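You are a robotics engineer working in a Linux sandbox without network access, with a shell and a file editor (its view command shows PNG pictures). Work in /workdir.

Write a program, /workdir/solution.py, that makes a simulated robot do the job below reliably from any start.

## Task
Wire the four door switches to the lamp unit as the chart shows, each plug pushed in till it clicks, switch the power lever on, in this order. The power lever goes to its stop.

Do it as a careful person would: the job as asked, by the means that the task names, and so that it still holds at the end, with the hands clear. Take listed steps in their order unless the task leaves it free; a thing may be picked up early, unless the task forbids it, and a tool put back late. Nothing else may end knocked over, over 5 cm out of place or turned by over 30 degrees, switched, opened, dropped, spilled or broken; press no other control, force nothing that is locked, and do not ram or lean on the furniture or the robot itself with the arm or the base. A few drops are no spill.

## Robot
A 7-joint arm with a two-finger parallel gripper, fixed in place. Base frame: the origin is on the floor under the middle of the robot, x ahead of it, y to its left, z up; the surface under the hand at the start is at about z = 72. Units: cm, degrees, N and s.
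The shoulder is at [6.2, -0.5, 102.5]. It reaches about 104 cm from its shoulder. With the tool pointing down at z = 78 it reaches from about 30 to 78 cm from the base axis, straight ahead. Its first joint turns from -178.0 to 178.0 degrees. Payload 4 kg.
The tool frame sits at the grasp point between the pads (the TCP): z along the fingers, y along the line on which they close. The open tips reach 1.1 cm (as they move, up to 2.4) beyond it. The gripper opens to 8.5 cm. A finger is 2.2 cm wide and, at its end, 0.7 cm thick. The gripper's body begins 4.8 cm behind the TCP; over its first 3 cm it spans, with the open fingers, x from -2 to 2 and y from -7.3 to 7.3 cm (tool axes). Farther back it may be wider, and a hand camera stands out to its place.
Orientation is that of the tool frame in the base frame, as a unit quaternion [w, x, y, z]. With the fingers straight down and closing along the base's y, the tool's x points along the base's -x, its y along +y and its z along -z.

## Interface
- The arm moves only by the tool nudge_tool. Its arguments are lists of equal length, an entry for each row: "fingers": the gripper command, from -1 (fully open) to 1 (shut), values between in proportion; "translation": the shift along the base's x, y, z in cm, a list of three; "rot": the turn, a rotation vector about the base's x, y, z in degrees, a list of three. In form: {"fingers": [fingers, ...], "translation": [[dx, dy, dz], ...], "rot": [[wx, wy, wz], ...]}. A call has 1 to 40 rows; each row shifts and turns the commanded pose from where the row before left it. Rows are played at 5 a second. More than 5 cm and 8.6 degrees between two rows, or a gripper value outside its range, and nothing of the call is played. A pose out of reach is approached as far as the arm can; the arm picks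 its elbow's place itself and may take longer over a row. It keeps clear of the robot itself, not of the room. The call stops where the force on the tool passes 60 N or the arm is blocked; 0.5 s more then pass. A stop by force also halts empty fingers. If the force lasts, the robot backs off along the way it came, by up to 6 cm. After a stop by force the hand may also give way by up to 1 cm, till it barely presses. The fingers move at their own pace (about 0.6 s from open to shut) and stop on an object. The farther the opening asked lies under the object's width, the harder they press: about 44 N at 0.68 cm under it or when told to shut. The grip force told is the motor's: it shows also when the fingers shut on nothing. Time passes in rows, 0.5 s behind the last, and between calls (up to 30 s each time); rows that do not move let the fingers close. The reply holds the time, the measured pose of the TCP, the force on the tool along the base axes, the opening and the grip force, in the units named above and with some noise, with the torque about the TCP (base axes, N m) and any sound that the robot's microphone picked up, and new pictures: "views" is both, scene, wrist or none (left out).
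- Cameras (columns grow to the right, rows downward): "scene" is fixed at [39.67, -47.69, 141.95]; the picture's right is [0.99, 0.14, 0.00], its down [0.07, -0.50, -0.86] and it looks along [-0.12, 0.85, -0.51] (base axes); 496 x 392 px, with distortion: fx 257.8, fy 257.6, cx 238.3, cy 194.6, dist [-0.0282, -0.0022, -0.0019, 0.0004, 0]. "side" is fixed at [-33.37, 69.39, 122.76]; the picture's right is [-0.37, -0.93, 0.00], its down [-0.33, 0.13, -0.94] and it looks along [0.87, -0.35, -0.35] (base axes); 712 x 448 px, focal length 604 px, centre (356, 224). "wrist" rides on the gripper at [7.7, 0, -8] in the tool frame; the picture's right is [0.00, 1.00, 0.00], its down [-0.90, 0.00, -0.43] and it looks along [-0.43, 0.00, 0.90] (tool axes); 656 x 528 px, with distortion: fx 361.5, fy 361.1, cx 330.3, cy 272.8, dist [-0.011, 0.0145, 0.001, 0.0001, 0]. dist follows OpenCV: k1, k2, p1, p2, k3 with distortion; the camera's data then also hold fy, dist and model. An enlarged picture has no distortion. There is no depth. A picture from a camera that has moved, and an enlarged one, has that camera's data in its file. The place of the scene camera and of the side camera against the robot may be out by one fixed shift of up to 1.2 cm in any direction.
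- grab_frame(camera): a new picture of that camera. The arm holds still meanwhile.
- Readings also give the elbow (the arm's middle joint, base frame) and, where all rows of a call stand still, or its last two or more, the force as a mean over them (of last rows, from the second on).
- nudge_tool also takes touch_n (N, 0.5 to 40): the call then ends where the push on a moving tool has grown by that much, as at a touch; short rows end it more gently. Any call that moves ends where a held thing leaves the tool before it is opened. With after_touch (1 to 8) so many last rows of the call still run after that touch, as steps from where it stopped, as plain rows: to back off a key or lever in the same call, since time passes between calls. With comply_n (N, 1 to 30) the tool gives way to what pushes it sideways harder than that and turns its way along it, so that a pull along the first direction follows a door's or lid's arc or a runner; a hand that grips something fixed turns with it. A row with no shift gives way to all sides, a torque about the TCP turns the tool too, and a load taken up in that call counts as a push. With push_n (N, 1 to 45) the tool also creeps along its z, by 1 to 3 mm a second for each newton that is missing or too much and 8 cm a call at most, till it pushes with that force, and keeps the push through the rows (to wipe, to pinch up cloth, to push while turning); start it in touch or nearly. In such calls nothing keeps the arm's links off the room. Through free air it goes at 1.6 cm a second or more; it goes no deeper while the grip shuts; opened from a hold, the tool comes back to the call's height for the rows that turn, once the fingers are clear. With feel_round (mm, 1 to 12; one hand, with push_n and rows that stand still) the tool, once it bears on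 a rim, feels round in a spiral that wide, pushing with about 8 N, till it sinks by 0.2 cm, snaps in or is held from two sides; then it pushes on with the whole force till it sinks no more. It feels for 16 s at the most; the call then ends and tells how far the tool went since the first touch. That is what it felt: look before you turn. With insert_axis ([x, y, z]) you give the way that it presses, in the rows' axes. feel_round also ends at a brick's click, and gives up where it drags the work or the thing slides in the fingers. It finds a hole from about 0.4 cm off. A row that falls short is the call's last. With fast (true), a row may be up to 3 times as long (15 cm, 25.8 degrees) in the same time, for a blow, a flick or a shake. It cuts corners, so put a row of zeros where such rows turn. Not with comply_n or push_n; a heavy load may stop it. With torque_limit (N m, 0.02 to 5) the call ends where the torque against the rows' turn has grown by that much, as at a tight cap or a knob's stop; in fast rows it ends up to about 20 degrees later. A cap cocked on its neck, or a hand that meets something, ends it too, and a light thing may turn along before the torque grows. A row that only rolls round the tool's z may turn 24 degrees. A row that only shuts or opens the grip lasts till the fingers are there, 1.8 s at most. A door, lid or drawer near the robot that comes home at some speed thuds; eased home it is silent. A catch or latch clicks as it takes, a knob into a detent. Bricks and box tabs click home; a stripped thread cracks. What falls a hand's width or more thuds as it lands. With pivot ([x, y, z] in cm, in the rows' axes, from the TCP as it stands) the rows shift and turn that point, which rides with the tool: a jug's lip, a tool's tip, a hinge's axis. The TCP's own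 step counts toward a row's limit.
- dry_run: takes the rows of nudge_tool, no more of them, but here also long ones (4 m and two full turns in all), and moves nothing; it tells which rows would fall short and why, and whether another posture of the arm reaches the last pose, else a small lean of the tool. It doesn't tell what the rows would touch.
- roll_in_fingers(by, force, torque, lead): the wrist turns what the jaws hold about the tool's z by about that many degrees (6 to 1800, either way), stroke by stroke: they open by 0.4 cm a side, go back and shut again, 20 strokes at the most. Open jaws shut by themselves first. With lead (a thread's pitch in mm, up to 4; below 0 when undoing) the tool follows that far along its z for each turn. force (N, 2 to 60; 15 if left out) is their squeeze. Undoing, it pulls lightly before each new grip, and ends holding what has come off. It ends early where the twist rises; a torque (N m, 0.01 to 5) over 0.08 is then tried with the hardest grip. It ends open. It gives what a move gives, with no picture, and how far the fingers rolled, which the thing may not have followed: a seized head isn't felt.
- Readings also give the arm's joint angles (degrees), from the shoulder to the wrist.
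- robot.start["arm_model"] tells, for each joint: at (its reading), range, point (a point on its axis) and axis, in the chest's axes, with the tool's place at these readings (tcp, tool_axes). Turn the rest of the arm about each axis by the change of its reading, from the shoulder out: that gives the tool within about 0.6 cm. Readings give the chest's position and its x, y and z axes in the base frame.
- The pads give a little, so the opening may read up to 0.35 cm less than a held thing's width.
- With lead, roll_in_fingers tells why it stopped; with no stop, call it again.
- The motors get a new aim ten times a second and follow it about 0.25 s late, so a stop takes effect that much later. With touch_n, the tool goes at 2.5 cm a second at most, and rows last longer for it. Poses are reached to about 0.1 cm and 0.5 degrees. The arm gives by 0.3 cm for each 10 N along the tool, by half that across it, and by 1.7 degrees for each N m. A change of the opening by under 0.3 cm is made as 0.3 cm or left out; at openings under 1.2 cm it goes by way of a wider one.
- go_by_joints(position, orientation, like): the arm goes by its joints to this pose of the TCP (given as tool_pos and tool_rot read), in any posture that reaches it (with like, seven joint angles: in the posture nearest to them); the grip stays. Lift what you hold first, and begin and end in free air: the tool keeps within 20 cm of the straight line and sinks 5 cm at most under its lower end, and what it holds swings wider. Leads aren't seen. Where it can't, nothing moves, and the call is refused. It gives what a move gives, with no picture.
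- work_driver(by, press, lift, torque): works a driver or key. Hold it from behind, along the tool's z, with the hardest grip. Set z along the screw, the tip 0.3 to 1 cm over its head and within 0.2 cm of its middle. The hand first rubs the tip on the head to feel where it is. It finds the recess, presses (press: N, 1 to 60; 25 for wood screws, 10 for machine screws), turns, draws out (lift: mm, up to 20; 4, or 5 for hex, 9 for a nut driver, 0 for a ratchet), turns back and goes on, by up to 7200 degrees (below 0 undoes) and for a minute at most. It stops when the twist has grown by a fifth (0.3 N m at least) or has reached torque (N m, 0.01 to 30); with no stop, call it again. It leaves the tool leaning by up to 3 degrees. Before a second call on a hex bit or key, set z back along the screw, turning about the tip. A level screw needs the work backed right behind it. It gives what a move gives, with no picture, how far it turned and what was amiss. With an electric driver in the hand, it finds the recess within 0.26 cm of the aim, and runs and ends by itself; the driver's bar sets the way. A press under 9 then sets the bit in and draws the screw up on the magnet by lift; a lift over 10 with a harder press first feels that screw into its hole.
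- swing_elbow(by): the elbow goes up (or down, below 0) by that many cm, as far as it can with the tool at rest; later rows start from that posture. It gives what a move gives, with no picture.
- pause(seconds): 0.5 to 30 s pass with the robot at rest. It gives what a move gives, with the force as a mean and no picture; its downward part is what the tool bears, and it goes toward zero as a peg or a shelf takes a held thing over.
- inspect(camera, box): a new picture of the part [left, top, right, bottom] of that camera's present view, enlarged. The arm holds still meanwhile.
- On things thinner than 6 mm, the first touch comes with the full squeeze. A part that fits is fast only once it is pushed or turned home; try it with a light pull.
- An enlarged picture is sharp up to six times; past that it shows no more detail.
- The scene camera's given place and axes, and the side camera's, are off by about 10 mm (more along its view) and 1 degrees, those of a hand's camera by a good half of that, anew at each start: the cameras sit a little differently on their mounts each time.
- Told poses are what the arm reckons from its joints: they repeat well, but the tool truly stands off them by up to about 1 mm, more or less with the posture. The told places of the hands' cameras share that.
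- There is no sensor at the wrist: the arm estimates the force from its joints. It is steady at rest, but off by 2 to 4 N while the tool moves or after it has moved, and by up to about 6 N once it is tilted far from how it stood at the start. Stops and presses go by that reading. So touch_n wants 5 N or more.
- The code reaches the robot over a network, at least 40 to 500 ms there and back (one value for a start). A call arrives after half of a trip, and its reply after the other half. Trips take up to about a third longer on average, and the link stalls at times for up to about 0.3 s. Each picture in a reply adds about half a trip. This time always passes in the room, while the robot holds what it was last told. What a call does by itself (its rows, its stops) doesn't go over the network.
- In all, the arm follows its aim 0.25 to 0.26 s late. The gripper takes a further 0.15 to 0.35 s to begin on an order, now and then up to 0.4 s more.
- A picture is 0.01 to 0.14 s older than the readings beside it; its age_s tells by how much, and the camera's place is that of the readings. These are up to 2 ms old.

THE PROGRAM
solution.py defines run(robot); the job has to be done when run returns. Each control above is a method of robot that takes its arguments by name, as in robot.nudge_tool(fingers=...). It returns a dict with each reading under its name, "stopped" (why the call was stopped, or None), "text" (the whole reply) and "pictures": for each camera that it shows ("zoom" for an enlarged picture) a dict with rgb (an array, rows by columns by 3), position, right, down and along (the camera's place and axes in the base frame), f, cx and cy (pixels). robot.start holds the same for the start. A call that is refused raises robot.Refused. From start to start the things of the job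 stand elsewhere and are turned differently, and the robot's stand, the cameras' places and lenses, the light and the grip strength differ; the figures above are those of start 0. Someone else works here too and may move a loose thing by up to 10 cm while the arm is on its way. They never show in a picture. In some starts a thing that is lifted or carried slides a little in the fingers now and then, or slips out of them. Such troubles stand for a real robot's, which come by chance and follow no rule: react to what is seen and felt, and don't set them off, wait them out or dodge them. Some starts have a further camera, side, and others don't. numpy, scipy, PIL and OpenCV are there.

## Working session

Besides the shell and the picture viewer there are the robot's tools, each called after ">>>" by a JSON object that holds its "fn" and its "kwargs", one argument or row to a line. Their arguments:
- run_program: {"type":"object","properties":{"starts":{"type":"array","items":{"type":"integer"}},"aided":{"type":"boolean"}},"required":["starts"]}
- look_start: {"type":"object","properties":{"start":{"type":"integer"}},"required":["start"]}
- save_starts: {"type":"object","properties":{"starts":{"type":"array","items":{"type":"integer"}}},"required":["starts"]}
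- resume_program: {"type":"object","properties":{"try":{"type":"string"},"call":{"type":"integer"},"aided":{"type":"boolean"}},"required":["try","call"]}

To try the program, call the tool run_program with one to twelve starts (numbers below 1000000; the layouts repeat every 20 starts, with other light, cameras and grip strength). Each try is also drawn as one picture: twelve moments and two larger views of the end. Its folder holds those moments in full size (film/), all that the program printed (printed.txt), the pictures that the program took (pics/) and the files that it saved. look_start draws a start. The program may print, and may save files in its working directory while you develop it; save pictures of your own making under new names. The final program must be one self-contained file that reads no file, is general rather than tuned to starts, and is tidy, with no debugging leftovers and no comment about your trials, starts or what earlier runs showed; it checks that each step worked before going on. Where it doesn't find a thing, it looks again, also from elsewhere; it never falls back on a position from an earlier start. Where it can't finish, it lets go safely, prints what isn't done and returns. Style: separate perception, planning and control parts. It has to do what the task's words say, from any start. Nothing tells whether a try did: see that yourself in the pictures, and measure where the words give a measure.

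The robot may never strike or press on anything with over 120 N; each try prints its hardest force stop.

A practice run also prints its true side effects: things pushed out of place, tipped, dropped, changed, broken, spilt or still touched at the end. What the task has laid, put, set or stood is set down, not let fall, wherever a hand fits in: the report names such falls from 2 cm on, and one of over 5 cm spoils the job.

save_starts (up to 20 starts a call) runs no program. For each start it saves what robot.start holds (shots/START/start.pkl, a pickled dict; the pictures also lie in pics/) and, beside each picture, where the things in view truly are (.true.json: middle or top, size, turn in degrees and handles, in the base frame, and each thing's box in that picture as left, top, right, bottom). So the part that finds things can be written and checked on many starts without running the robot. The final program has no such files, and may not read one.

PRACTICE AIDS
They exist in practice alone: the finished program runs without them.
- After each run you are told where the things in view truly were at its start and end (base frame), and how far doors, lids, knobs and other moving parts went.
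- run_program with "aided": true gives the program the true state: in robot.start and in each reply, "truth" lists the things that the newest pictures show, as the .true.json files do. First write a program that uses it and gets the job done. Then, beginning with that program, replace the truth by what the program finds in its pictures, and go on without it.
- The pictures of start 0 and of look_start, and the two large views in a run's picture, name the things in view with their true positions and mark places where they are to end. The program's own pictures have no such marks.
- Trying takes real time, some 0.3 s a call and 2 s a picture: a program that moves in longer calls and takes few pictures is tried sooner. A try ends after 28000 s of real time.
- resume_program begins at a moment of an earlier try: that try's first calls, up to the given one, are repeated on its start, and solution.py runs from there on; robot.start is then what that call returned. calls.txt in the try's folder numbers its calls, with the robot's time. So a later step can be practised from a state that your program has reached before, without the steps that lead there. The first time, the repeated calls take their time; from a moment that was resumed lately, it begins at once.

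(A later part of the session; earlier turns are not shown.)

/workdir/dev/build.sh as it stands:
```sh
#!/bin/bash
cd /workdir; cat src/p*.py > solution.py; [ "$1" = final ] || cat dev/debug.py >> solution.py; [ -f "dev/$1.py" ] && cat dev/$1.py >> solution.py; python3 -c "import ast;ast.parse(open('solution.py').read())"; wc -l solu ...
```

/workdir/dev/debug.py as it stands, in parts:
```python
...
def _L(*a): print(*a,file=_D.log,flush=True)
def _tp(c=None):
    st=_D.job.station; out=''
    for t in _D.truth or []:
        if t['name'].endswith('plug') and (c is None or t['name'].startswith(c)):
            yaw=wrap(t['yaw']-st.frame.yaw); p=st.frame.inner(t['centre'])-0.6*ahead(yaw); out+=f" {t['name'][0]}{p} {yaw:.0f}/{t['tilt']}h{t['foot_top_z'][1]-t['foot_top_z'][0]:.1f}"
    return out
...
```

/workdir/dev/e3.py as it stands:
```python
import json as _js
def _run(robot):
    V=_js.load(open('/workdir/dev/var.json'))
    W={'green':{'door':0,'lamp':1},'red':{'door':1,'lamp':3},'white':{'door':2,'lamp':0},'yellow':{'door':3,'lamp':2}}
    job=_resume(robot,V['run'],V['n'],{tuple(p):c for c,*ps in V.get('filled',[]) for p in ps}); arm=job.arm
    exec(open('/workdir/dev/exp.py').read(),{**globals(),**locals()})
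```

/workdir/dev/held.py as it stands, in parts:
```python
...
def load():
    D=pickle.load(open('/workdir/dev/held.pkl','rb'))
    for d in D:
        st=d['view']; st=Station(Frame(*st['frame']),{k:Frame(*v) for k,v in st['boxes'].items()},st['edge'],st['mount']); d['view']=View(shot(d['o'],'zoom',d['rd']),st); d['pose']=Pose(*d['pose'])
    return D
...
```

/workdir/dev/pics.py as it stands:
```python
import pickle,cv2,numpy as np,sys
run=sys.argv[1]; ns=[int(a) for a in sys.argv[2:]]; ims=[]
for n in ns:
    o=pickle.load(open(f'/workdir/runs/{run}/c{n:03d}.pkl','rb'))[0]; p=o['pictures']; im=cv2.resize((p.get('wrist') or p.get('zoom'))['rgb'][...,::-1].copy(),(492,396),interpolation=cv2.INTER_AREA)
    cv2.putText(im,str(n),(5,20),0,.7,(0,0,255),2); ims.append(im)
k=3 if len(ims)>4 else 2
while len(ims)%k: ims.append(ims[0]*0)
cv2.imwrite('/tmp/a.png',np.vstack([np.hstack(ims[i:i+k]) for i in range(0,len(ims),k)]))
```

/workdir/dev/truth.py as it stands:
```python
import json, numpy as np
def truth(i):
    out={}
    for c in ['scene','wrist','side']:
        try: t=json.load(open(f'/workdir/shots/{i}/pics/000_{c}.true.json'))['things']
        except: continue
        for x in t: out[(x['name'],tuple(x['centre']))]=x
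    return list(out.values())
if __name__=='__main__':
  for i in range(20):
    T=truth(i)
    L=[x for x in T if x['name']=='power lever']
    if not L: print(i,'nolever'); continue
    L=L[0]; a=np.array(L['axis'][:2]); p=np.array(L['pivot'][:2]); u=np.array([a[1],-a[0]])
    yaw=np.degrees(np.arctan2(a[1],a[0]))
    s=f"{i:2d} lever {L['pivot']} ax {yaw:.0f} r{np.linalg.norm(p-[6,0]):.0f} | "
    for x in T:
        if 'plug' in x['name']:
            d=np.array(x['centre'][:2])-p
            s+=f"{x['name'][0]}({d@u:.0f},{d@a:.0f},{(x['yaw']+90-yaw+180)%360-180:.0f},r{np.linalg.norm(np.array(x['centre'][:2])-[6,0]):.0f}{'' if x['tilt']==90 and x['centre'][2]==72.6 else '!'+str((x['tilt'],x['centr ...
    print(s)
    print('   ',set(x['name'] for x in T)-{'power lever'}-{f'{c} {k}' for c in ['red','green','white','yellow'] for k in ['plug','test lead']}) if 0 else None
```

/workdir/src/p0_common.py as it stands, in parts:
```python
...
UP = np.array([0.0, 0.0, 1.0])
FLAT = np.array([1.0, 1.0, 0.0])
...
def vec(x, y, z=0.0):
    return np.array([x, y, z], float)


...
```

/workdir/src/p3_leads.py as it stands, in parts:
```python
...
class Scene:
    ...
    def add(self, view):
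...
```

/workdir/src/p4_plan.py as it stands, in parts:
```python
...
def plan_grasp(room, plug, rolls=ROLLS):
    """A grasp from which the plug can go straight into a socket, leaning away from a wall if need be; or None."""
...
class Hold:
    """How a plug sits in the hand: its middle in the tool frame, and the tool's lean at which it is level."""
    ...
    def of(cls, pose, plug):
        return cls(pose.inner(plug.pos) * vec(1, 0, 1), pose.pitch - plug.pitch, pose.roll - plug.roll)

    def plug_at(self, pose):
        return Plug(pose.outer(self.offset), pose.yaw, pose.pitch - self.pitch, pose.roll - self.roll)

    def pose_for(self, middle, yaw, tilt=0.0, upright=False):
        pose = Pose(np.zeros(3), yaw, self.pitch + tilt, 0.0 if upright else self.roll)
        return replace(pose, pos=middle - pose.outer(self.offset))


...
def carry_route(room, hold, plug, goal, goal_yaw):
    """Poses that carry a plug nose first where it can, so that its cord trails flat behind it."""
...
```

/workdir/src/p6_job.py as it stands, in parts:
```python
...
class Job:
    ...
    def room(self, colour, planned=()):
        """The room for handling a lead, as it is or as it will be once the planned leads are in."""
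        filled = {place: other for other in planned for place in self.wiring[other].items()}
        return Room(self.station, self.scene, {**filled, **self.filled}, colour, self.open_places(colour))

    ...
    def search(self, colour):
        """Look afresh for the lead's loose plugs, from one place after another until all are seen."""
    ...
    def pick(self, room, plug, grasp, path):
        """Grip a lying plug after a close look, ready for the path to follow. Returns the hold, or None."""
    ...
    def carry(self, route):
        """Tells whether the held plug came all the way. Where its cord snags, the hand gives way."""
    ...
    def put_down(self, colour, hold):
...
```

View /tmp/a.png

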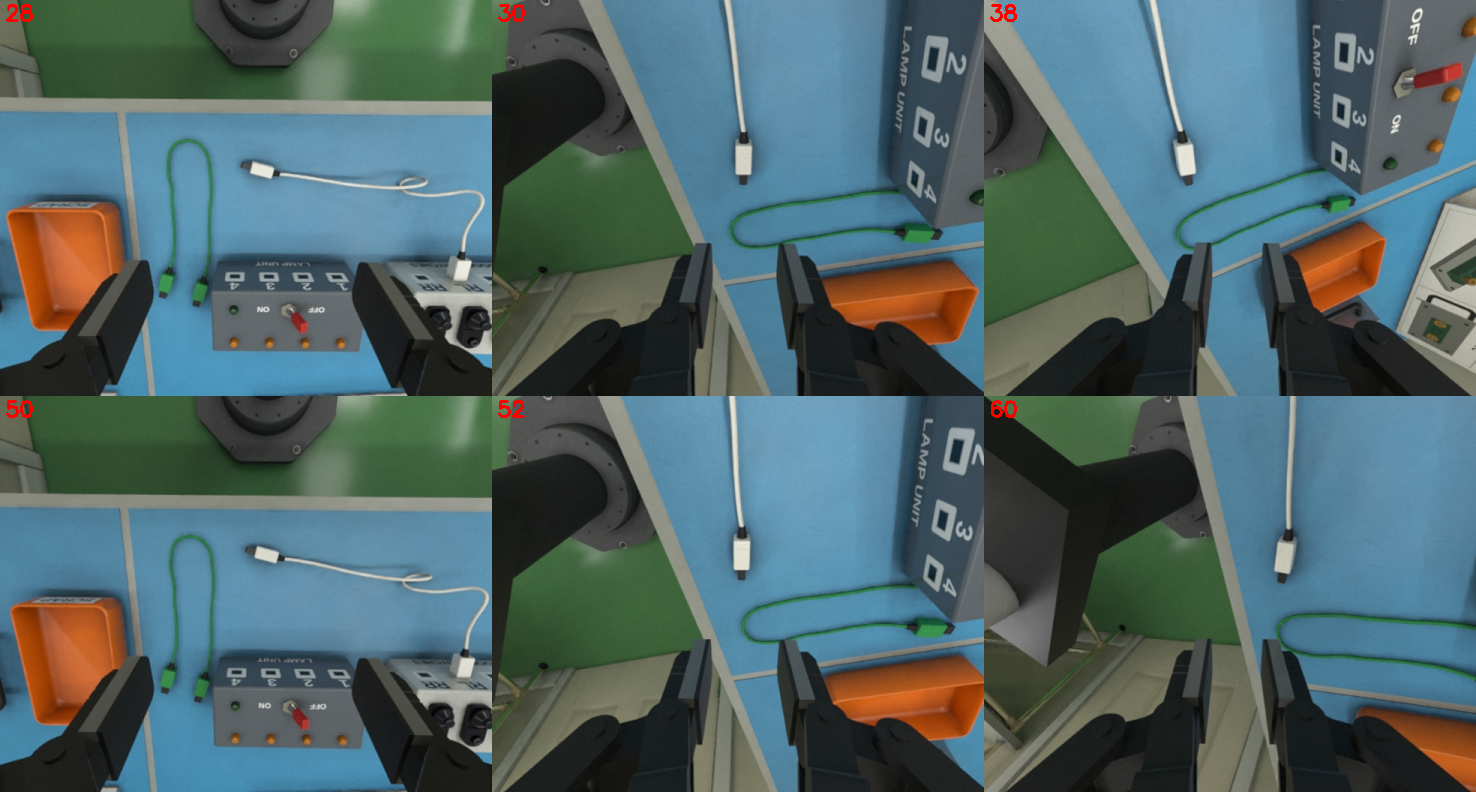

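```bash
cd /workdir && python3 dev/summ.py 019_start44 019_start42 | cut -c1-200 | head -70; cat dev/lay.py | head -30
```

```text
##### 019_start44
 J@3 J@14 J@32 REACH@42 J@46 REACH@47 J@53 roll-8 plan_grasp:NO@61 plan_grasp:NO@61 red Drag([-7.2 -3.2 0.] y159 by [-2.5 -3.0 0.])
76 t169 search [([-27.1 -4.7] y84 p0.0 m0.8), ([-27.4 -1.0] y112 p0.0 m0.7)] roll-8 plan_grasp:NO@76 plan_grasp:NO@76 red Drag([-16.1 -7.9 0.] y79 by [-8.8 1.5 0.])
91 t202 search [([-35.4 -5.2] y96 p0.0 m0.8), ([-27.4 -1.0] y112 p0.0 m0.7)] plan_grasp:NO@91 plan_grasp:NO@91 red Drag([-17.1 -3.6 0.] y-150 by [-18.1 -10.5 0.])
106 t236 search [([-35.4 -2.6] y16 p0.0 m0.8), ([-36.6 -7.6] y4 p0.0 m0.8)]
108 t242 search [([4.4 -14.3] y-96 p0.0 m0.9), ([5.0 -9.7] y-96 p0.0 m0.9)] white INdoor2 OK
124 t293 search [([2.8 -12.2] y-104 p0.0 m0.8)] white INlamp0 put_down@131 lay_out:NO@135 plug_in:NO@135
137 t324 search [([4.0 -12.2] y-104 p0.0 m0.8)] white INlamp0 put_down@144 lay_out:NO@148 plug_in:NO@148
150 t355 search [([4.4 -12.2] y-104 p0.0 m0.8)] white Drag([0.1 -11.4 0.] y83 by [-3.9 0.6 0.])
165 t386 search [([0.7 -11.3] y-112 p0.0 m0.8)] white INlamp0 put_down@172 lay_out:NO@176 plug_in:NO@176
178 t418 search [([4.1 -12.2] y-104 p0.0 m0.8)] white INlamp0 put_down@185 lay_out:NO@189 plug_in:NO@189
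191 t448 search [([4.1 -12.1] y-100 p0.0 m0.8)] white Drag([-3.1 -10.8 0.] y80 by [-3.9 0.6 0.])
206 t479 search [([0.5 -11.0] y-108 p0.0 m0.8)] white INlamp0 put_down@213 lay_out:NO@217 plug_in:NO@217
219 t510 search [([3.8 -12.2] y-104 p0.0 m0.8)] white INlamp0 put_down@226 lay_out:NO@230 plug_in:NO@230
232 t541 search [([3.8 -12.1] y-104 p0.0 m0.8)] white Drag([-6.3 -10.2 0.] y83 by [-3.9 0.6 0.])
247 t573 search [([-35.4 -2.6] y16 p0.0 m0.8), ([-36.6 -7.6] y4 p0.0 m0.8)] red INdoor1 between_fingers@249 REACH@254 carry:NO@254 put_down@255 lay_out:NO@259 plug_in:NO@259 J@262
264 t626 search [([-36.7 -7.6] y-12 p0.0 m0.8), ([-7.5 -12.5] y-76 p0.0 m0.8)] red INdoor1 OK
282 t676 search [([-36.9 -7.6] y-16 p0.0 m0.8)] red INlamp3 between_fingers@284 OK
300 t737 search [([-39.3 10.6] y4 p0.0 m0.7), ([-34.9 10.9] y-8 p0.0 m0.7)] roll-8 yellow INdoor3 J@303 REACH@311 carry:NO@311 REACH@312 carry:NO@312 put_down@312 REACH@313 REACH@316 lay_out:NO@316 pl
323 t803 search [([-40.5 -11.9] y-120 p0.0 m0.9), ([-39.6 6.7] y-8 p0.0 m0.8)] yellow INdoor3 push:NO@337 BLOCK@343 push:NO@343 push:NO@348 push:NO@355 BLOCK@360 push:NO@360 BLOCK@364 push:NO@364 inse
374 t970 search [([12.8 -15.5] y-52 p0.0 m0.9), ([-16.6 -9.8] y72 p0.0 m0.7)] yellow INlamp2 between_fingers@376 put_down@381 lay_out:NO@385 plug_in:NO@385
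387 t1011 search [([-16.6 -9.8] y72 p0.0 m0.7), ([-11.5 -12.2] y88 p0.0 m0.6)] yellow INdoor3 between_fingers@389 OK
405 t1056 search [([-12.9 -16.4] y56 p0.0 m0.7)] yellow INlamp2 put_down@412 lay_out:NO@416 plug_in:NO@416
418 t1096 search [([-39.1 -12.4] y72 p0.0 m0.6)] yellow INlamp2 put_down@426 lay_out:NO@430 plug_in:NO@430 J@433
435 t1157 search [([13.9 -10.4] y-80 p0.0 m0.6)] yellow INlamp2 between_fingers@437 checked_hold:NO@442 put_down@445 lay_out:NO@449 plug_in:NO@449
451 t1214 search [([-39.1 -13.3] y40 p0.0 m0.9)] yellow INlamp2 pick:NO@459 plug_in:NO@459
461 t1235 search [([-39.3 -13.4] y40 p0.0 m0.9)] yellow Drag([-36.0 -16.2 0.] y-103 by [3.4 2. 0.])
476 t1268 search [([-35.8 -12.1] y36 p0.0 m0.8)] yellow INlamp2 push:NO@490 probes3 OK
502 t1345 search [([10.7 4.3] y-16 p0.0 m0.9), ([15.2 3.0] y-16 p0.0 m0.9)] plan_grasp:NO@502 green Drag([9.4 -5.8 0.] y178 by [13.8 -8. 0.])
517 t1378 search [([16.7 -4.9] y16 p0.0 m0.9), ([16.3 -0.2] y16 p0.0 m0.9)] roll-8 green INlamp1 insert:NO@549 probes6 put_down@552 lay_out:NO@556 plug_in:NO@556
562 t1491 search [([6.5 -8.6] y-72 p0.0 m0.9), ([-31.5 -8.8] y72 p0.0 m0.9)] green INlamp1 OK
580 t1539 search [([-21.4 -10.7] y48 p0.0 m0.9)] green INdoor0 OK check_sockets@599
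601 t1594 search [([2.9 -7.9] y-96 p0.0 m0.9)] roll8 white INlamp0 put_down@608 lay_out:NO@612 plug_in:NO@612
614 t1631 search [([9.2 -10.6] y-104 p0.0 m0.9)] white INlamp0 push:NO@628 probes3 OK check_sockets@645
##### 019_start42
 J@3 J@14 roll-14 move_aside@33 put_down@40
46 t119 search [([-29.3 -12.9] y84 p0.0 m0.8), ([-24.4 -10.2] y64 p0.0 m0.8)] move_aside@46 put_down@53
63 t163 search [([-35.9 -14.2] y148 p0.0 m0.9), ([-39.8 -11.1] y80 p0.0 m0.9)]
65 t167 search [([11.4 -11.4] y-80 p0.0 m0.9), ([10.6 -6.9] y-80 p0.0 m0.9)] white INdoor2 OK
82 t225 search [([8.7 -11.5] y-76 p0.0 m0.9)] white INlamp0 OK
104 t284 search [([-39.8 -11.1] y76 p0.0 m0.9), ([-35.9 -14.2] y148 p0.0 m0.9)] red INlamp3 between_fingers@106 OK
122 t349 search [([-30.7 -9.9] y76 p0.0 m0.7)] red INdoor1 put_down@129 lay_out:NO@133 plug_in:NO@133
135 t385 search [([-25.6 -9.7] y52 p0.0 m0.7)] red INdoor1 put_down@142 lay_out:NO@146 plug_in:NO@146
148 t417 search [([-25.7 -8.8] y72 p0.0 m0.7)] red Drag([-21.6 -9.0 0.] y-61 by [-5.9 1.0 0.])
163 t449 search [([-30.1 -7.8] y64 p0.0 m0.7)] red INdoor1 put_down@170 lay_out:NO@174 plug_in:NO@174
176 t486 search [([-25.7 -9.4] y24 p0.0 m0.7)] red INdoor1 put_down@183 lay_out:NO@187 plug_in:NO@187
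189 t517 search [([-25.9 -10.0] y44 p0.0 m0.7)] red Drag([-22.3 -11.5 0.] y-59 by [-3.8 4.6 0.])
204 t549 search [([-29.8 -6.1] y52 p0.0 m0.6)] red INdoor1 put_down@211 lay_out:NO@215 plug_in:NO@215
217 t587 search [([-25.0 -9.6] y32 p0.0 m0.7)] red INdoor1 put_down@224 lay_out:NO@228 plug_in:NO@228
230 t618 search [([-25.0 -10.2] y40 p0.0 m0.7)] red Drag([-21.7 -11.6 0.] y-49 by [-5.2 3. 0.])
245 t650 search [([-34.9 4.1] y8 p0.0 m0.8), ([-39.4 3.4] y8 p0.0 m0.8)] roll-14 yellow INdoor3 insert:NO@278 probes6 put_down@281 lay_out:NO@285 plug_in:NO@285
291 t776 search [([-23.5 -10.9] y80 p0.0 m0.7), ([10.2 -10.6] y-120 p0.0 m0.7)] yellow INlamp2 put_down@299 lay_out:NO@303 plug_in:NO@303
305 t825 search [([-17.6 -11.7] y100 p0.0 m0.9), ([-23.6 -11.1] y64 p0.0 m0.8)] yellow INdoor3 between_fingers@307 put_down@313 lay_out:NO@317 plug_in:NO@317
323 t882 search [([-23.5 -11.5] y76 p0.0 m0.8), ([10.9 -6.9] y-68 p0.0 m0.7)] yellow INlamp2 put_down@331 lay_out:NO@335 plug_in:NO@335
337 t929 search [([-13.6 -11.8] y116 p0.0 m0.9), ([-20.0 -14.4] y84 p0.0 m0.8)] yellow INdoor3 between_fingers@339 pick:NO@345 plug_in:NO@345
347 t954 search [([-13.6 -12.0] y116 p0.0 m0.9), ([-20.0 -14.4] y80 p0.0 m0.8)] yellow Drag([-6.0 -14.2 0.] y-92 by [11.8 2.0 0.])
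362 t989 search [([-4.1 -9.9] y112 p0.0 m0.9), ([-13.4 -16.8] y104 p0.0 m0.9)] yellow INlamp2 between_fingers@364 pick:NO@371 plug_in:NO@371
373 t1018 search [([-13.6 -17.1] y104 p0.0 m0.9), ([-4.9 -9.0] y104 p0.0 m0.7)] yellow INlamp2 between_fingers@375 pick:NO@381 plug_in:NO@381
386 t1052 search [([-13.6 -17.1] y100 p0.0 m0.9), ([-4.7 -8.7] y96 p0.0 m0.6)] yellow Drag([6.9 -15.5 0.] y176 by [20.6 3.6 0.])
401 t1087 search [([6.7 -16.3] y96 p0.0 m0.9), ([14.2 -9.4] y116 p0.0 m0.8)] yellow INlamp2 OK
419 t1137 search [([18.4 14.6] y-16 p0.0 m0.9), ([22.8 13.6] y-12 p0.0 m0.8)] roll-8 green INlamp1 put_down@427 lay_out:NO@431 plug_in:NO@431
437 t1193 search [([13.5 -12.4] y80 p0.0 m0.8), ([19.8 9.7] y8 p0.0 m0.8)] plan_grasp:NO@437 green Drag([16.6 -6.6 0.] y-27 by [13.8 -8. 0.])
452 t1227 search [([23.5 -6.3] y84 p0.0 m0.9), ([20.2 -16.9] y56 p0.0 m0.9)] green INlamp1 push:NO@465 push:NO@471 push:NO@475 push:NO@481 push:NO@485 push:NO@491 insert:NO@492 probes6 put_down@495 la
501 t1384 search [([0.3 -10.8] y-72 p0.0 m0.8), ([-30.7 -9.6] y100 p0.0 m0.7)] green INdoor0 put_down@508 lay_out:NO@512 plug_in:NO@512
514 t1417 search [([-2.6 -10.9] y-68 p0.0 m0.9), ([-33.5 -7.6] y100 p0.0 m0.7)] green INdoor0 put_down@521 lay_out:NO@525 plug_in:NO@525
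527 t1454 search [([-2.6 -10.9] y-64 p0.0 m0.9), ([-28.1 -12.9] y-8 p0.0 m0.8)] green INlamp1 OK
543 t1498 search [([-25.6 -12.9] y12 p0.0 m0.8)] green INdoor0 put_down@550 lay_out:NO@554 plug_in:NO@554
556 t1531 search [([-28.3 -12.9] y48 p0.0 m0.8)] green INdoor0 put_down@563 lay_out:NO@567 plug_in:NO@567
569 t1561 search [([-28.7 -12.9] y48 p0.0 m0.8)] green Drag([-25.1 -14.5 0.] y-57 by [2.5 3.0 0.])
584 t1593 search [([-26.9 -11.1] y52 p0.0 m0.7)] green INdoor0 put_down@591 lay_out:NO@595 plug_in:NO@595 check_sockets@599
import sys; sys.path.insert(0,'/workdir/dev')
from truth import *; import cv2
ims=[]; s=4.6
for i in range(20):
    T=truth(i); L=[x for x in T if x['name']=='power lever'][0]; a=np.array(L['axis'][:2]); p=np.array(L['pivot'][:2])-2.33*a; u=np.array([a[1],-a[0]])
    B=lambda c:np.array([(np.array(c[:2])-p)@u,(np.array(c[:2])-p)@a]); px=lambda q:(int((q[0]+52)*s),int((30-q[1])*s))
    im=np.full((int(52*s),int(84*s),3),(200,160,100),np.uint8)
    for x0 in(0,-22): cv2.rectangle(im,px((x0-8.4,0)),px((x0+8.4,8)),(90,90,90),-1)
    cv2.line(im,px((-60,-18.5)),px((40,-18.5)),(0,0,0))
    C=dict(w=(255,255,255),r=(0,0,220),y=(0,220,255),g=(0,130,0))
    for x in T:
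        if x['name'].endswith('plug'):
            c=B(x['centre']); d=np.array([-np.sin(np.radians(x['yaw'])),np.cos(np.radians(x['yaw']))]); d=np.array([d@u,d@a])
            cv2.line(im,px(c-1.5*d),px(c+.5*d),C[x['name'][0]],6); cv2.line(im,px(c),px(c+2.5*d),(0,0,0),2); cv2.line(im,px(c),px(c-19*d),C[x['name'][0]],1)
        elif 'tray' in x['name']: cv2.circle(im,px(B(x['centre'])),int(6*s),(0,100,255),1)
    cv2.putText(im,str(i),(3,14),0,.5,(0,0,0),1); im[:1]=0; im[:,:1]=0; ims.append(im)
cv2.imwrite('/tmp/a.png',np.vstack([np.hstack(ims[k:k+4]) for k in range(0,20,4)]))
```

```bash
cd /workdir && python3 dev/lay.py; python3 dev/pics.py 019_start44 108 124 >/dev/null; cp /tmp/a.png /tmp/b.png; python3 dev/lay.py; sed -n "/^ \+108 /,/^ \+124 /p" runs/019_start44/log.txt | sed 's/ q[-0-9 ]*//; s/  */ /g' | cut -c1-190
```

```text
 108 t241.5 nudge1 [ 4.4 -10.78 23.46] y-0 p-10.1 r-0 F[-1 -1 1] w8.51 g0{'views': 'wrist'} 
= search [Plug([ 4.46 -14.39 0.65] y-96 p0.0 m0.98), Plug([ 5.06 -9.74 0.65] y-96 p0.0 m0.97)] | true w[ 5.09 -10.35 0.47] -98/90h1.3 w[ 4.52 -14.87 0.47] -98/90h1.3
= plan_grasp Grasp(Pose([ 4.26 -9.65 2.71] y-96 p10 r0) o3.0) | true w[ 5.09 -10.35 0.47] -98/90h1.3 w[ 4.52 -14.87 0.47] -98/90h1.3
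> plug_in white Plug([ 5.06 -9.74 0.65] y-96 p0.0 m0.97) [door, 2] Grasp(Pose([ 4.26 -9.65 2.71] y-96 p10 r0) o3.0)
 109 t246.8 nudge15 [ 4.27 -9.64 15.07] y-96 p10.0 r-0 F[ 2 -1 1] w3.0 g0
 110 t247.9 nudge1 [ 4.28 -9.64 15.07] y-96 p9.8 r-0 F[ 2 -1 1] w3.0 g0{'views': 'wrist'} 
= refine_plug Plug([ 5.23 -10.09 0.65] y-98 p0.0 m0.98) | true w[ 5.09 -10.35 0.47] -98/90h1.3 w[ 4.52 -14.87 0.47] -98/90h1.3
= between_fingers False | true w[ 5.09 -10.35 0.47] -98/90h1.3 w[ 4.52 -14.87 0.47] -98/90h1.3
 111 t249.7 nudge3 [ 4.45 -9.98 8.64] y-98 p10.3 r-0 F[ 1 -1 1] w3.0 g0
 112 t252.2 nudge5 [ 4.4 -10.03 4.29] y-98 p10.1 r0 F[2 1 0] w3.0 g0{'touch_n': 12} 
 113 t254.5 nudge7 [ 4.48 -9.98 2.67] y-98 p10.1 r0 F[1 0 1] w3.0 g0{'touch_n': 7} 
= lower_onto -0.04 
 114 t256.4 nudge3 [ 4.49 -9.97 2.7 ] y-98 p10.1 r0 F[1 0 1] w1.6 g44
= pick Hold([-0.38 -0. 2.15] p10.1) | true w[ 5.09 -10.21 0.57] -97/90h1.3 w[ 4.52 -14.87 0.47] -98/90h1.3
> carry [Pose([ 4.48 -10. 5.55] y-98 p10 r0), Pose([ 2.42 -10.64 5.55] y-23 p10 r0), Pose([ 0.45 -10.49 5.55] y21 p10 r0), Pose([ -2.07 -10.33 5.55] y21 p10 r0)]
 115 t270.8 nudge39 [-20.02 -9.29 5.57] y0 p9.8 r-0 F[ 1 0 -1] w1.6 g44{'touch_n': 14} 
= carry True 
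 116 inspect 
= nose_sag 0.20 | true w[-19.99 -8.69 3.37] -0/90h1.4 w[ 4.23 -14.94 0.47] -91/90h1.3
= checked_hold Hold([-0.38 -0. 2.15] p10.1) | true w[-19.99 -8.69 3.37] -0/90h1.4 w[ 4.23 -14.94 0.47] -91/90h1.3
 117 t276.2 nudge11 [-20.02 -4.24 6.25] y-0 p10.2 r0 F[ 1 -1 1] w1.6 g44{'touch_n': 14} 
 118 t277.4 nudge1 [-20.02 -3.71 6.27] y-0 p10.2 r0 F[ 1 -2 0] w1.6 g44
 119 t281.6 nudge19 [-19.99 -2.51 6.29] y-0 p9.6 r-0 F[ 2 -2 1] w1.6 g44{'touch_n': 11} ['stopped in row 17: the force on the tool changed by as much ']
 120 t285.8 nudge27 [-19.99 -2.02 6.28] y0 p9.5 r0 F[ 2 -6 2] w1.6 g44{'touch_n': 32} ['heard: snap', 'stopped in row 17: the force on the tool changed by as much ']
= push True 
= insert True 
 121 t288.1 nudge3 [-19.99 -2.02 6.28] y0 p9.5 r0 F[ 1 -2 0] w2.75 g0
 122 t289.9 nudge5 [-20.03 -1.98 14.89] y0 p10.0 r0 F[ 0 -1 -1] w2.75 g0
= plug_in True | true w[-19.98 -1.48 4.07] -0/89h1.4 w[ 3.28 -13.57 0.67] -0/90h1.6
 123 t292.3 nudge8 [ 4.37 -10.85 23.57] y0 p-10.0 r0 F[1 1 1] w8.51 g0
 124 t293.3 nudge1 [ 4.34 -10.84 23.54] y0 p-10.1 r-0 F[1 1 1] w8.51 g0{'views': 'wrist'} 
```

View /tmp/a.png

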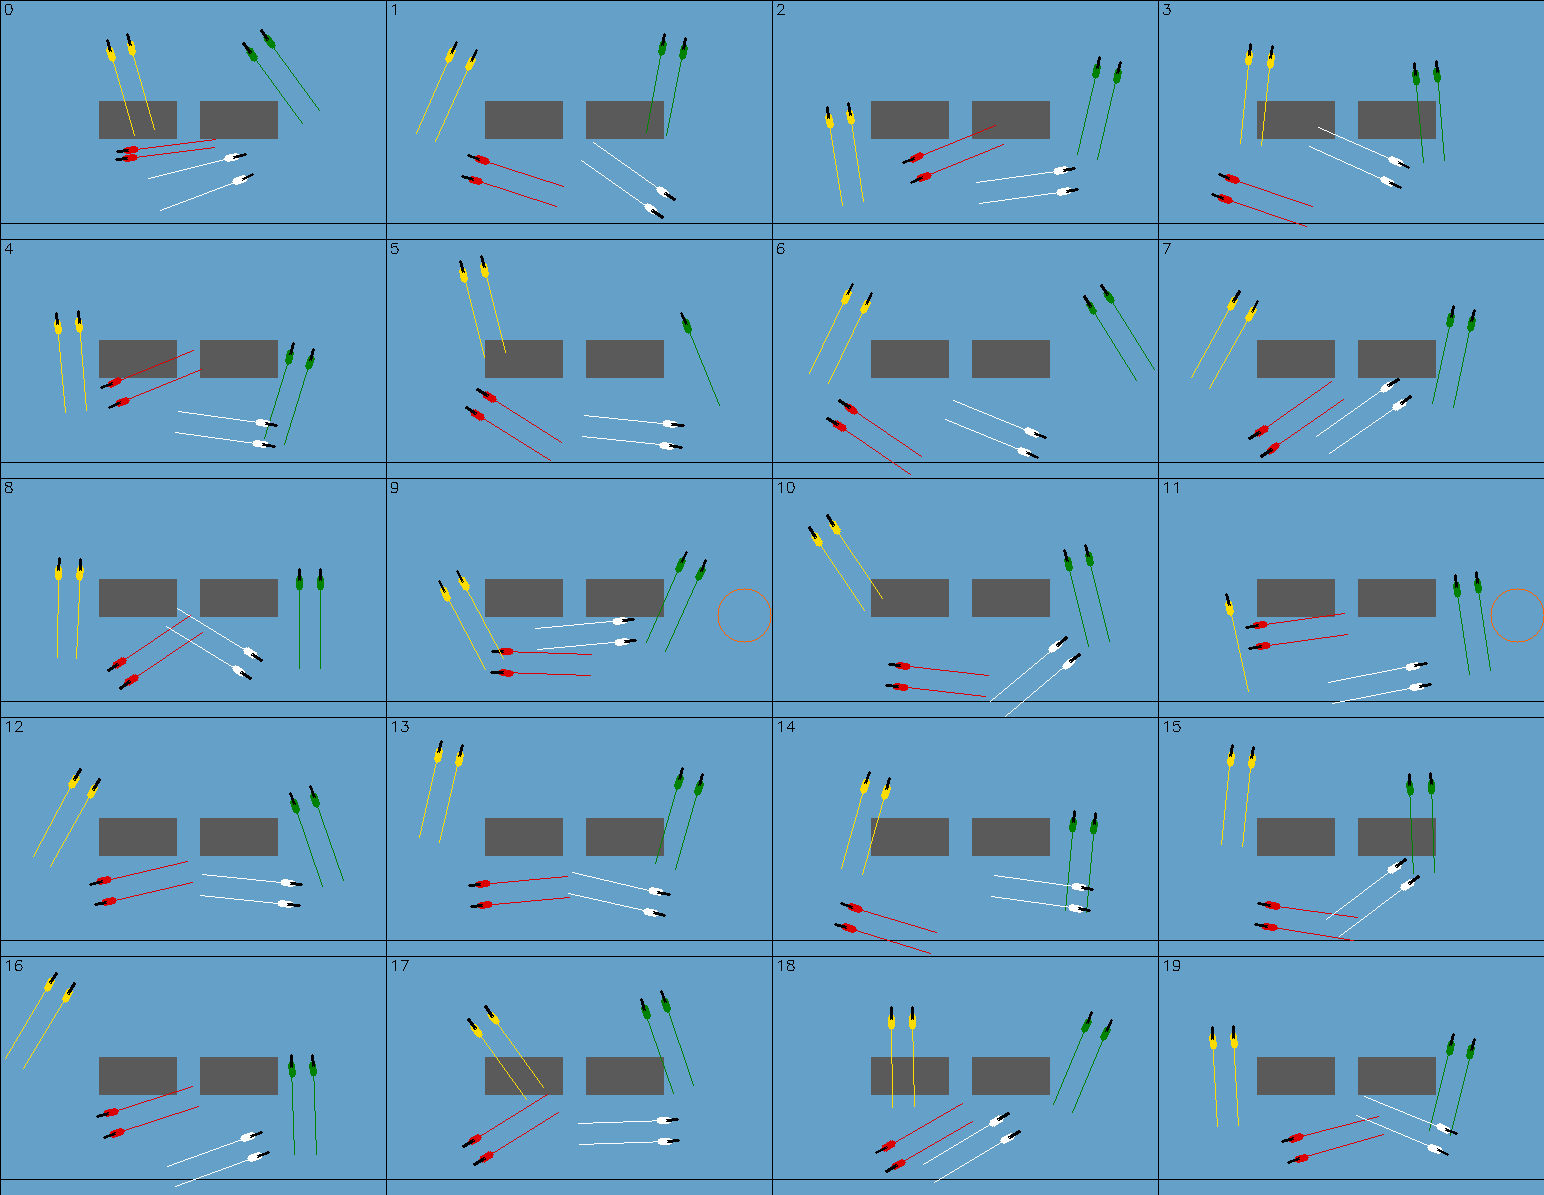

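View /tmp/b.png

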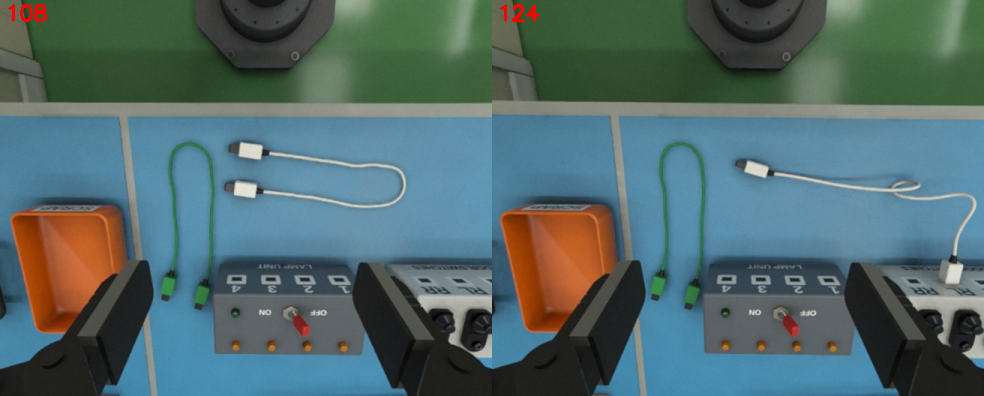

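```bash
cd /workdir && cat > dev/side.py <<'E'
import sys,re,glob
runs=sys.argv[1:] or sorted(r.split('/')[-2] for r in glob.glob('/workdir/runs/*/log.txt'))
for run in runs:
    done=set(); cur=None; before=None
    for l in open(f'/workdir/runs/{run}/log.txt'):
        P=[(float(a),float(b),float(c),int(y),int(t),float(h)) for a,b,c,y,t,h in re.findall(r'[wryg]\[\s*(\S+)\s+(\S+)\s+(\S+?)\s*\] (\S+)/(\d+)h(\d\.\d)',l)]
        if l.startswith('= plan_grasp') and P: before=P
        m=re.match(r'> plug_in (\w+) Plug\(\[\s*(\S+)\s+(\S+).*\[(door|lamp), (\d)\]',l)
        if m: cur=m
        if l.startswith('= plug_in True') and cur and cur[1] not in done: done.add(cur[1]); pend=(cur,before)
        elif l.startswith('= search') and P and done and 'pend' in dir() and pend:
            c,b=pend; pend=None
            o=[p for p in P if p[2]<3]
            if b and len(b)==2 and o:
                b=sorted(b,key=lambda p:abs(p[0]-float(c[2]))+abs(p[1]-float(c[3])))
                import math
                a=math.radians(b[0][3]); right=(b[0][0]-b[1][0])*math.cos(a)+(b[0][1]-b[1][1])*math.sin(a)>0
                print(run,c[1][:1],f'({b[0][0]:.0f},{b[0][1]:.0f}) y{b[0][3]}','R' if right else 'L',c[4],'hand_ok' if right==(c[4]=='lamp') else 'hand_BAD',f'-> other ({o[0][0]:.0f},{o[0][1]:.0f}) y{o[0][3]}/{o[0][4]} h{o[0][5]}','SIDE' if o[0][5]>1.5 else '')
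E
python3 dev/side.py | sort -k2,2 -k6,7 -s | cut -c1-110
```

```text
(no output)
```

```bash
cd /workdir && sed -i "s/and 'pend' in dir() and pend/and pend/; s/done=set(); cur=None; before=None/done=set(); cur=None; before=None; pend=None/" dev/side.py; python3 dev/side.py | head; ls runs | tr '\n' ' '; grep -m3 "^> plug_in" runs/019_start44/log.txt | cut -c1-120;  grep -m3 "^> plug_in" runs/01[0-7]_start2*/log.txt | cut -c1-160 | tail -4; grep -m2 "^= plan_grasp" runs/019_start44/log.txt | cut -c1-200
```

```text
002_start0 003_start0 004_start0 005_start0 006_start0 007_start21 007_start22 007_start23 007_start24 007_start25 007_start26 007_start27 007_start28 007_start29 007_start30 007_start33 007_start39 008_start29 009_start26 010_start26 011_start26 012_start26 013_start26 014_start21 014_start26 015_start21 015_start40 016_start21 017_start21 018_start21 019_start42 019_start44 020_start44 021_start44 022_start44 > plug_in  white Plug([ 5.06 -9.74  0.65] y-96 p0.0 m0.97) [door, 2] Grasp(Pose([ 4.26 -9.65  2.71] y-96 p10 r0) o3.0)
> plug_in  white Plug([  2.81 -12.29   0.65] y-104 p0.0 m0.87) [lamp, 0] Grasp(Pose([  2.03 -12.09   2.71] y-104 p10 r0)
> plug_in  white Plug([  4.01 -12.29   0.65] y-104 p0.0 m0.87) [lamp, 0] Grasp(Pose([  3.23 -12.09   2.71] y-104 p10 r0)
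runs/015_start21/log.txt:> plug_in  white Plug([  8.11 -11.71   0.65] y-124 p0.0 m0.95) [door, 2] Grasp(Pose([  7.44 -11.26   2.71] y-124 p10) o3.0)
runs/015_start21/log.txt:> plug_in  white Plug([ -0.14 -14.26   0.65] y-116 p0.0 m0.98) [lamp, 0] Grasp(Pose([ -0.87 -13.91   2.71] y-116 p10) o3.0)
runs/015_start21/log.txt:> plug_in  red Plug([-30.89  -4.96   0.65] y72 p0.0 m0.88) [lamp, 3] Grasp(Pose([-29.73  -5.34   2.77] y72 p20) o2.3)
runs/016_start21/log.txt:> plug_in  green Plug([ 8.11 19.34  0.65] y-12 p0.0 m0.91) [lamp, 1] Grasp(Pose([ 7.98 18.72  2.65] y-12 p5) o3.0)
= plan_grasp Grasp(Pose([-24.84  -5.42   2.85] y112 p5 r-8) o2.3) | true r[-25.16  -5.67   0.47] 112/90h1.3 r[-26.85  -1.43   0.47] 112/90h1.3
= plan_grasp None | true r[-25.16  -5.67   0.47] 112/90h1.3 r[-26.85  -1.43   0.47] 112/90h1.3
```

```bash
cd /workdir && sed -i "s/r'> plug_in (/r'> plug_in +(/" dev/side.py; python3 dev/side.py | sort -k2,2 -k6,7 -s | cut -c1-110
```

```text
015_start21 g (8,19) y-11 L lamp hand_BAD -> other (11,4) y175/90 h1.6 SIDE
015_start40 g (11,-1) y21 L lamp hand_BAD -> other (14,-1) y-23/90 h1.3 
019_start42 g (-3,-11) y-66 R lamp hand_ok -> other (-26,-12) y-154/90 h1.6 SIDE
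019_start44 g (7,-9) y-74 R lamp hand_ok -> other (-21,-11) y47/90 h1.3 
019_start44 r (-7,-13) y-77 R door hand_BAD -> other (-37,-8) y-16/90 h1.3 
015_start21 r (-31,-5) y72 R lamp hand_ok -> other (-24,-11) y77/90 h1.3 
015_start40 r (-31,-6) y22 R lamp hand_ok -> other (-29,-11) y81/90 h1.3 
019_start42 r (-40,-11) y79 R lamp hand_ok -> other (-31,-10) y-18/91 h1.7 SIDE
015_start21 w (8,-12) y-125 L door hand_ok -> other (-0,-14) y-115/90 h1.3 
015_start40 w (-8,-9) y-69 L door hand_ok -> other (-0,-10) y-44/90 h1.3 
019_start42 w (11,-7) y-82 L door hand_ok -> other (9,-12) y-76/90 h1.3 
019_start44 w (5,-10) y-98 L door hand_ok -> other (3,-14) y0/90 h1.6 SIDE
015_start21 y (-34,16) y-24 R door hand_BAD -> other (-34,1) y33/90 h1.3 
015_start40 y (-36,-3) y17 R door hand_BAD -> other (-39,-1) y77/90 h1.3 
019_start44 y (-17,-10) y74 R door hand_BAD -> other (-13,-17) y55/90 h1.7 SIDE
019_start42 y (7,-17) y97 L lamp hand_BAD -> other (18,14) y-13/90 h1.3 
```

```bash
cd /workdir && cat > dev/exp.py <<'E'
C=V['colour']; job.last_seen[C]=vec(*V['at'])
for x,y,yaw,z in V['spots']:
    plugs=job.search(C); room=job.room(C); plug=plugs[0]
    _L('! STATE',_tp(C)[-34:].replace(' ','_'))
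    grasp=plan_grasp(room,plug)
    if grasp is None: break
    hold=Hold.of(grasp.pose,plug); spot=vec(x,y)
    hold=job.pick(room,plug,grasp,carry_route(room,hold,plug,spot,yaw))
    if hold is None: continue
    p=hold.plug_at(arm.pose)
    job.carry([hold.pose_for(p.pos*FLAT+z*UP,p.yaw),hold.pose_for(spot+z*UP,yaw),hold.pose_for(spot+3*UP,yaw)])
    job.put_down(C,hold)
job.search(C); _L('! STATE',_tp(C)[-34:].replace(' ','_'))
E
sed -i "s/exec(open('\/workdir\/dev\/exp.py').read(),{\*\*globals(),\*\*locals()})/exec(open('\/workdir\/dev\/exp.py').read(),{**globals(),**locals()})/" dev/e3.py
echo '{"run":"019_start44","n":124,"filled":[["white",["door",2]]],"colour":"white","at":[3,-12],"spots":[[-9,-8,0,3.5],[2,-12,-90,3.5],[-10,-13,-90,3.5],[-4,-7,0,9],[4,-8,-45,9],[-8,-8,45,3.5],[-30,-9,0,9],[-6,-10,-30,9]]}' > dev/var.json; dev/build.sh e3
```

```text
2004 solution.py
```

>>> {"fn": "resume_program", "kwargs": {
  "try": "019_start44",
  "call": 124,
  "aided": true
}}

```text
start 44: the program ran to its end; ended at 608 s after 132 calls; force stops 0; side effects: none; picture: runs/023_start44/film.png
truly, at the start (base frame, cm): green test lead middle [45.4, 29.0, 72.2]; green plug middle [53.6, 38.0, 72.6], turned -62.0 degrees; green plug middle [55.8, 34.0, 72.6], turned -62.0 degrees; red test lead middle [29.9, 51.4, 72.2]; red plug middle [20.2, 56.6, 72.6], turned 67.0 degrees; red plug middle [22.0, 60.8, 72.6], turned 67.0 degrees; white test lead middle [30.3, 39.1, 72.2]; white plug middle [39.2, 31.2, 72.6], turned -143.0 degrees; white plug middle [35.6, 28.4, 72.6], turned -143.0 degrees; yellow test lead middle [16.8, 67.6, 72.2]; yellow plug middle [22.6, 78.1, 72.6], turned -40.0 degrees; yellow plug middle [26.1, 75.1, 72.6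], turned -40.0 degrees; power lever middle [43.5, 44.5, 81.1], turned to -22.0 degrees (shut -22.0, open 22.0)
truly, at the end (base frame, cm): green test lead middle [45.4, 29.0, 72.2]; green plug middle [55.8, 34.0, 72.6], turned -62.0 degrees; red test lead middle [6.5, 55.7, 72.2]; red plug middle [11.4, 63.2, 72.7], turned -41.0 degrees; red plug middle [15.7, 65.8, 72.6], turned -29.0 degrees; white test lead middle [22.5, 45.6, 75.0]; white plug middle [27.8, 56.1, 76.2], turned -45.0 degrees; white plug middle [31.3, 39.0, 72.8], turned 150.0 degrees; yellow test lead middle [15.1, 69.4, 72.2]; yellow plug middle [22.6, 78.1, 72.6], turned -40.0 degrees; yellow plug middle [26.0, 75.0, 72.6], turned -52.0 degrees; power lever middle [43.5, 44.5, 81.1], turned to -22.0 degrees (shut -22.0, open 22.0); round mirror knob middle [5.3, 66.8, 72.8], turned -45.0 degrees; green unlock button middle [0.7, 70.7, 73.0], turned -51.0 degrees; scrap tray middle [60.8, 24.0, 74.0], turned -45.0 degrees; wiring chart middle [52.5, 77.2, 85.3], turned -41.0 degrees
truly, parts that move: power lever turns from -22 (shut) to 22 (open) degrees: -22 at the start, -22 to -22 on the way, -22 at the end
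real 147 cpu 10
```

```bash
cd /workdir && grep STATE runs/023_start44/log.txt; cat > dev/ov.py <<'E'
# the overview pictures of a run (first look after each traced search), small
import pickle,cv2,numpy as np,sys,re
run=sys.argv[1]; ns=[]; n=0
for l in open(f'/workdir/runs/{run}/log.txt'):
    m=re.match(r"  (\d+) t.*views",l)
    if m: n=int(m[1])
    if l.startswith('= search'): ns.append(n)
a,b=(map(int,sys.argv[2:4]) if len(sys.argv)>2 else (0,9999)); ns=[n for n in ns if a<=n<=b][:12]; ims=[]
for n in ns:
    o=pickle.load(open(f'/workdir/runs/{run}/c{n:03d}.pkl','rb'))[0]; im=cv2.resize(o['pictures']['wrist']['rgb'][110:440,:,::-1][::-1,::-1].copy(),(459,231),interpolation=cv2.INTER_AREA)
    cv2.putText(im,str(n),(5,20),0,.6,(0,0,255),2); ims.append(im)
while len(ims)%3: ims.append(ims[0]*0)
cv2.imwrite('/tmp/a.png',np.vstack([np.hstack(ims[i:i+3]) for i in range(0,len(ims),3)]))
E
python3 dev/ov.py 023_start44
```

```text
! STATE _w[__3.28_-13.57___0.67]_-0/90h1.6
! STATE .4_w[-2.88_-7.8___0.47]_-37/90h1.3
! STATE w[__1.9__-12.23___0.47]_-87/90h1.3
! STATE w[_-9.71_-13.23___0.47]_-64/90h1.3
! STATE .4_w[-4.27_-6.65__0.47]_-26/90h1.3
! STATE .4_w[_3.31_-7.88__0.47]_-62/90h1.3
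! STATE h1.4_w[-8.08_-7.48__0.47]_9/90h1.3
! STATE _w[-29.71__-8.76___0.67]_-4/74h2.3
! STATE 4_w[-5.57_-9.92__0.67]_-165/90h1.6
```

View /tmp/a.png

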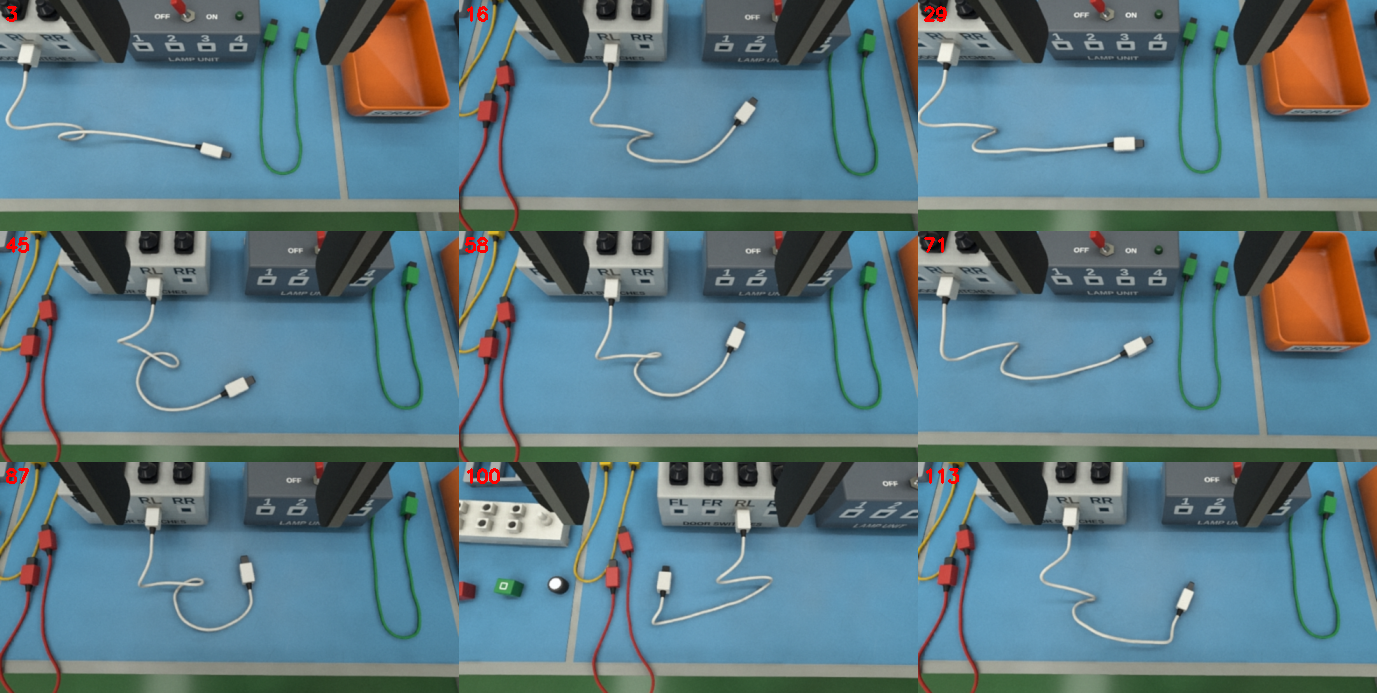

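```bash
cd /workdir && echo '{"run":"019_start42","n":122,"filled":[["white",["door",2],["lamp",0]],["red",["lamp",3]]],"colour":"red","at":[-28,-10],"spots":[[-26,-8,0,3.5],[-26,-14,120,3.5],[-13,-8,0,8],[1,-9,0,8],[-26,-9,30,8],[11,-9,0,8]]}' > dev/var.json
```

```text
(no output)
```

>>> {"fn": "resume_program", "kwargs": {
  "try": "019_start42",
  "call": 122,
  "aided": true
}}

```text
start 42: the program ran to its end; ended at 329 s after 11 calls; force stops 0; side effects: none; picture: runs/024_start42/film.png
truly, at the start (base frame, cm): green test lead middle [70.7, 26.6, 72.2]; green plug middle [80.2, 32.7, 72.6], turned -58.0 degrees; green plug middle [82.6, 28.8, 72.6], turned -58.0 degrees; red test lead middle [46.9, 38.1, 72.2]; red plug middle [36.7, 42.8, 72.6], turned 67.0 degrees; red plug middle [38.5, 47.0, 72.6], turned 67.0 degrees; white test lead middle [48.8, 27.6, 72.2]; white plug middle [59.5, 22.3, 72.6], turned -127.0 degrees; white plug middle [56.7, 18.7, 72.6], turned -127.0 degrees; yellow test lead middle [26.5, 55.3, 72.2]; yellow plug middle [31.5, 66.1, 72.6], turned -36.0 degrees; yellow plug middle [35.3, 63.4, 72.6], turned -36.0 degrees; power lever middle [57.6, 37.4, 81.1], turned to -22.0 degrees (shut -22.0, open 22.0)
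truly, at the end (base frame, cm): green test lead middle [70.7, 27.4, 72.3]; green plug middle [80.7, 33.1, 72.6], turned -65.0 degrees; green plug middle [82.6, 28.8, 72.6], turned -58.0 degrees; red test lead middle [47.0, 38.1, 72.2]; red plug middle [36.8, 42.8, 72.6], turned 68.0 degrees; red plug middle [38.5, 47.0, 72.6], turned 67.0 degrees; white test lead middle [48.8, 27.6, 72.2]; white plug middle [59.5, 22.3, 72.6], turned -127.0 degrees; white plug middle [56.7, 18.7, 72.6], turned -127.0 degrees; yellow test lead middle [26.5, 55.3, 72.2]; yellow plug middle [31.5, 66.1, 72.6], turned -36.0 degrees; yellow plug middle [35.3, 63.4, 72.6], turned -36.0 degrees; power lever middle [57.6, 37.4, 81.1], turned to -22.0 degrees (shut -22.0, open 22.0); round mirror knob middle [19.5, 59.7, 72.8], turned -45.0 degrees; green unlock button middle [14.9, 63.6, 73.0], turned -51.0 degrees; white guide frame middle [20.2, 71.1, 74.1], turned -47.0 degrees
truly, parts that move: power lever turns from -22 (shut) to 22 (open) degrees: -22 at the start, -22 to -22 on the way, -22 at the end
real 13 cpu 3
```

```bash
cd /workdir && R=$(ls runs | tail -1); grep -E "STATE|carry F" runs/$R/log.txt; python3 dev/ov.py $R
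```

```text
! STATE r[-20.37__-4.43___0.45]_112/90h1.3
! STATE r[-20.37__-4.43___0.45]_112/90h1.3
```

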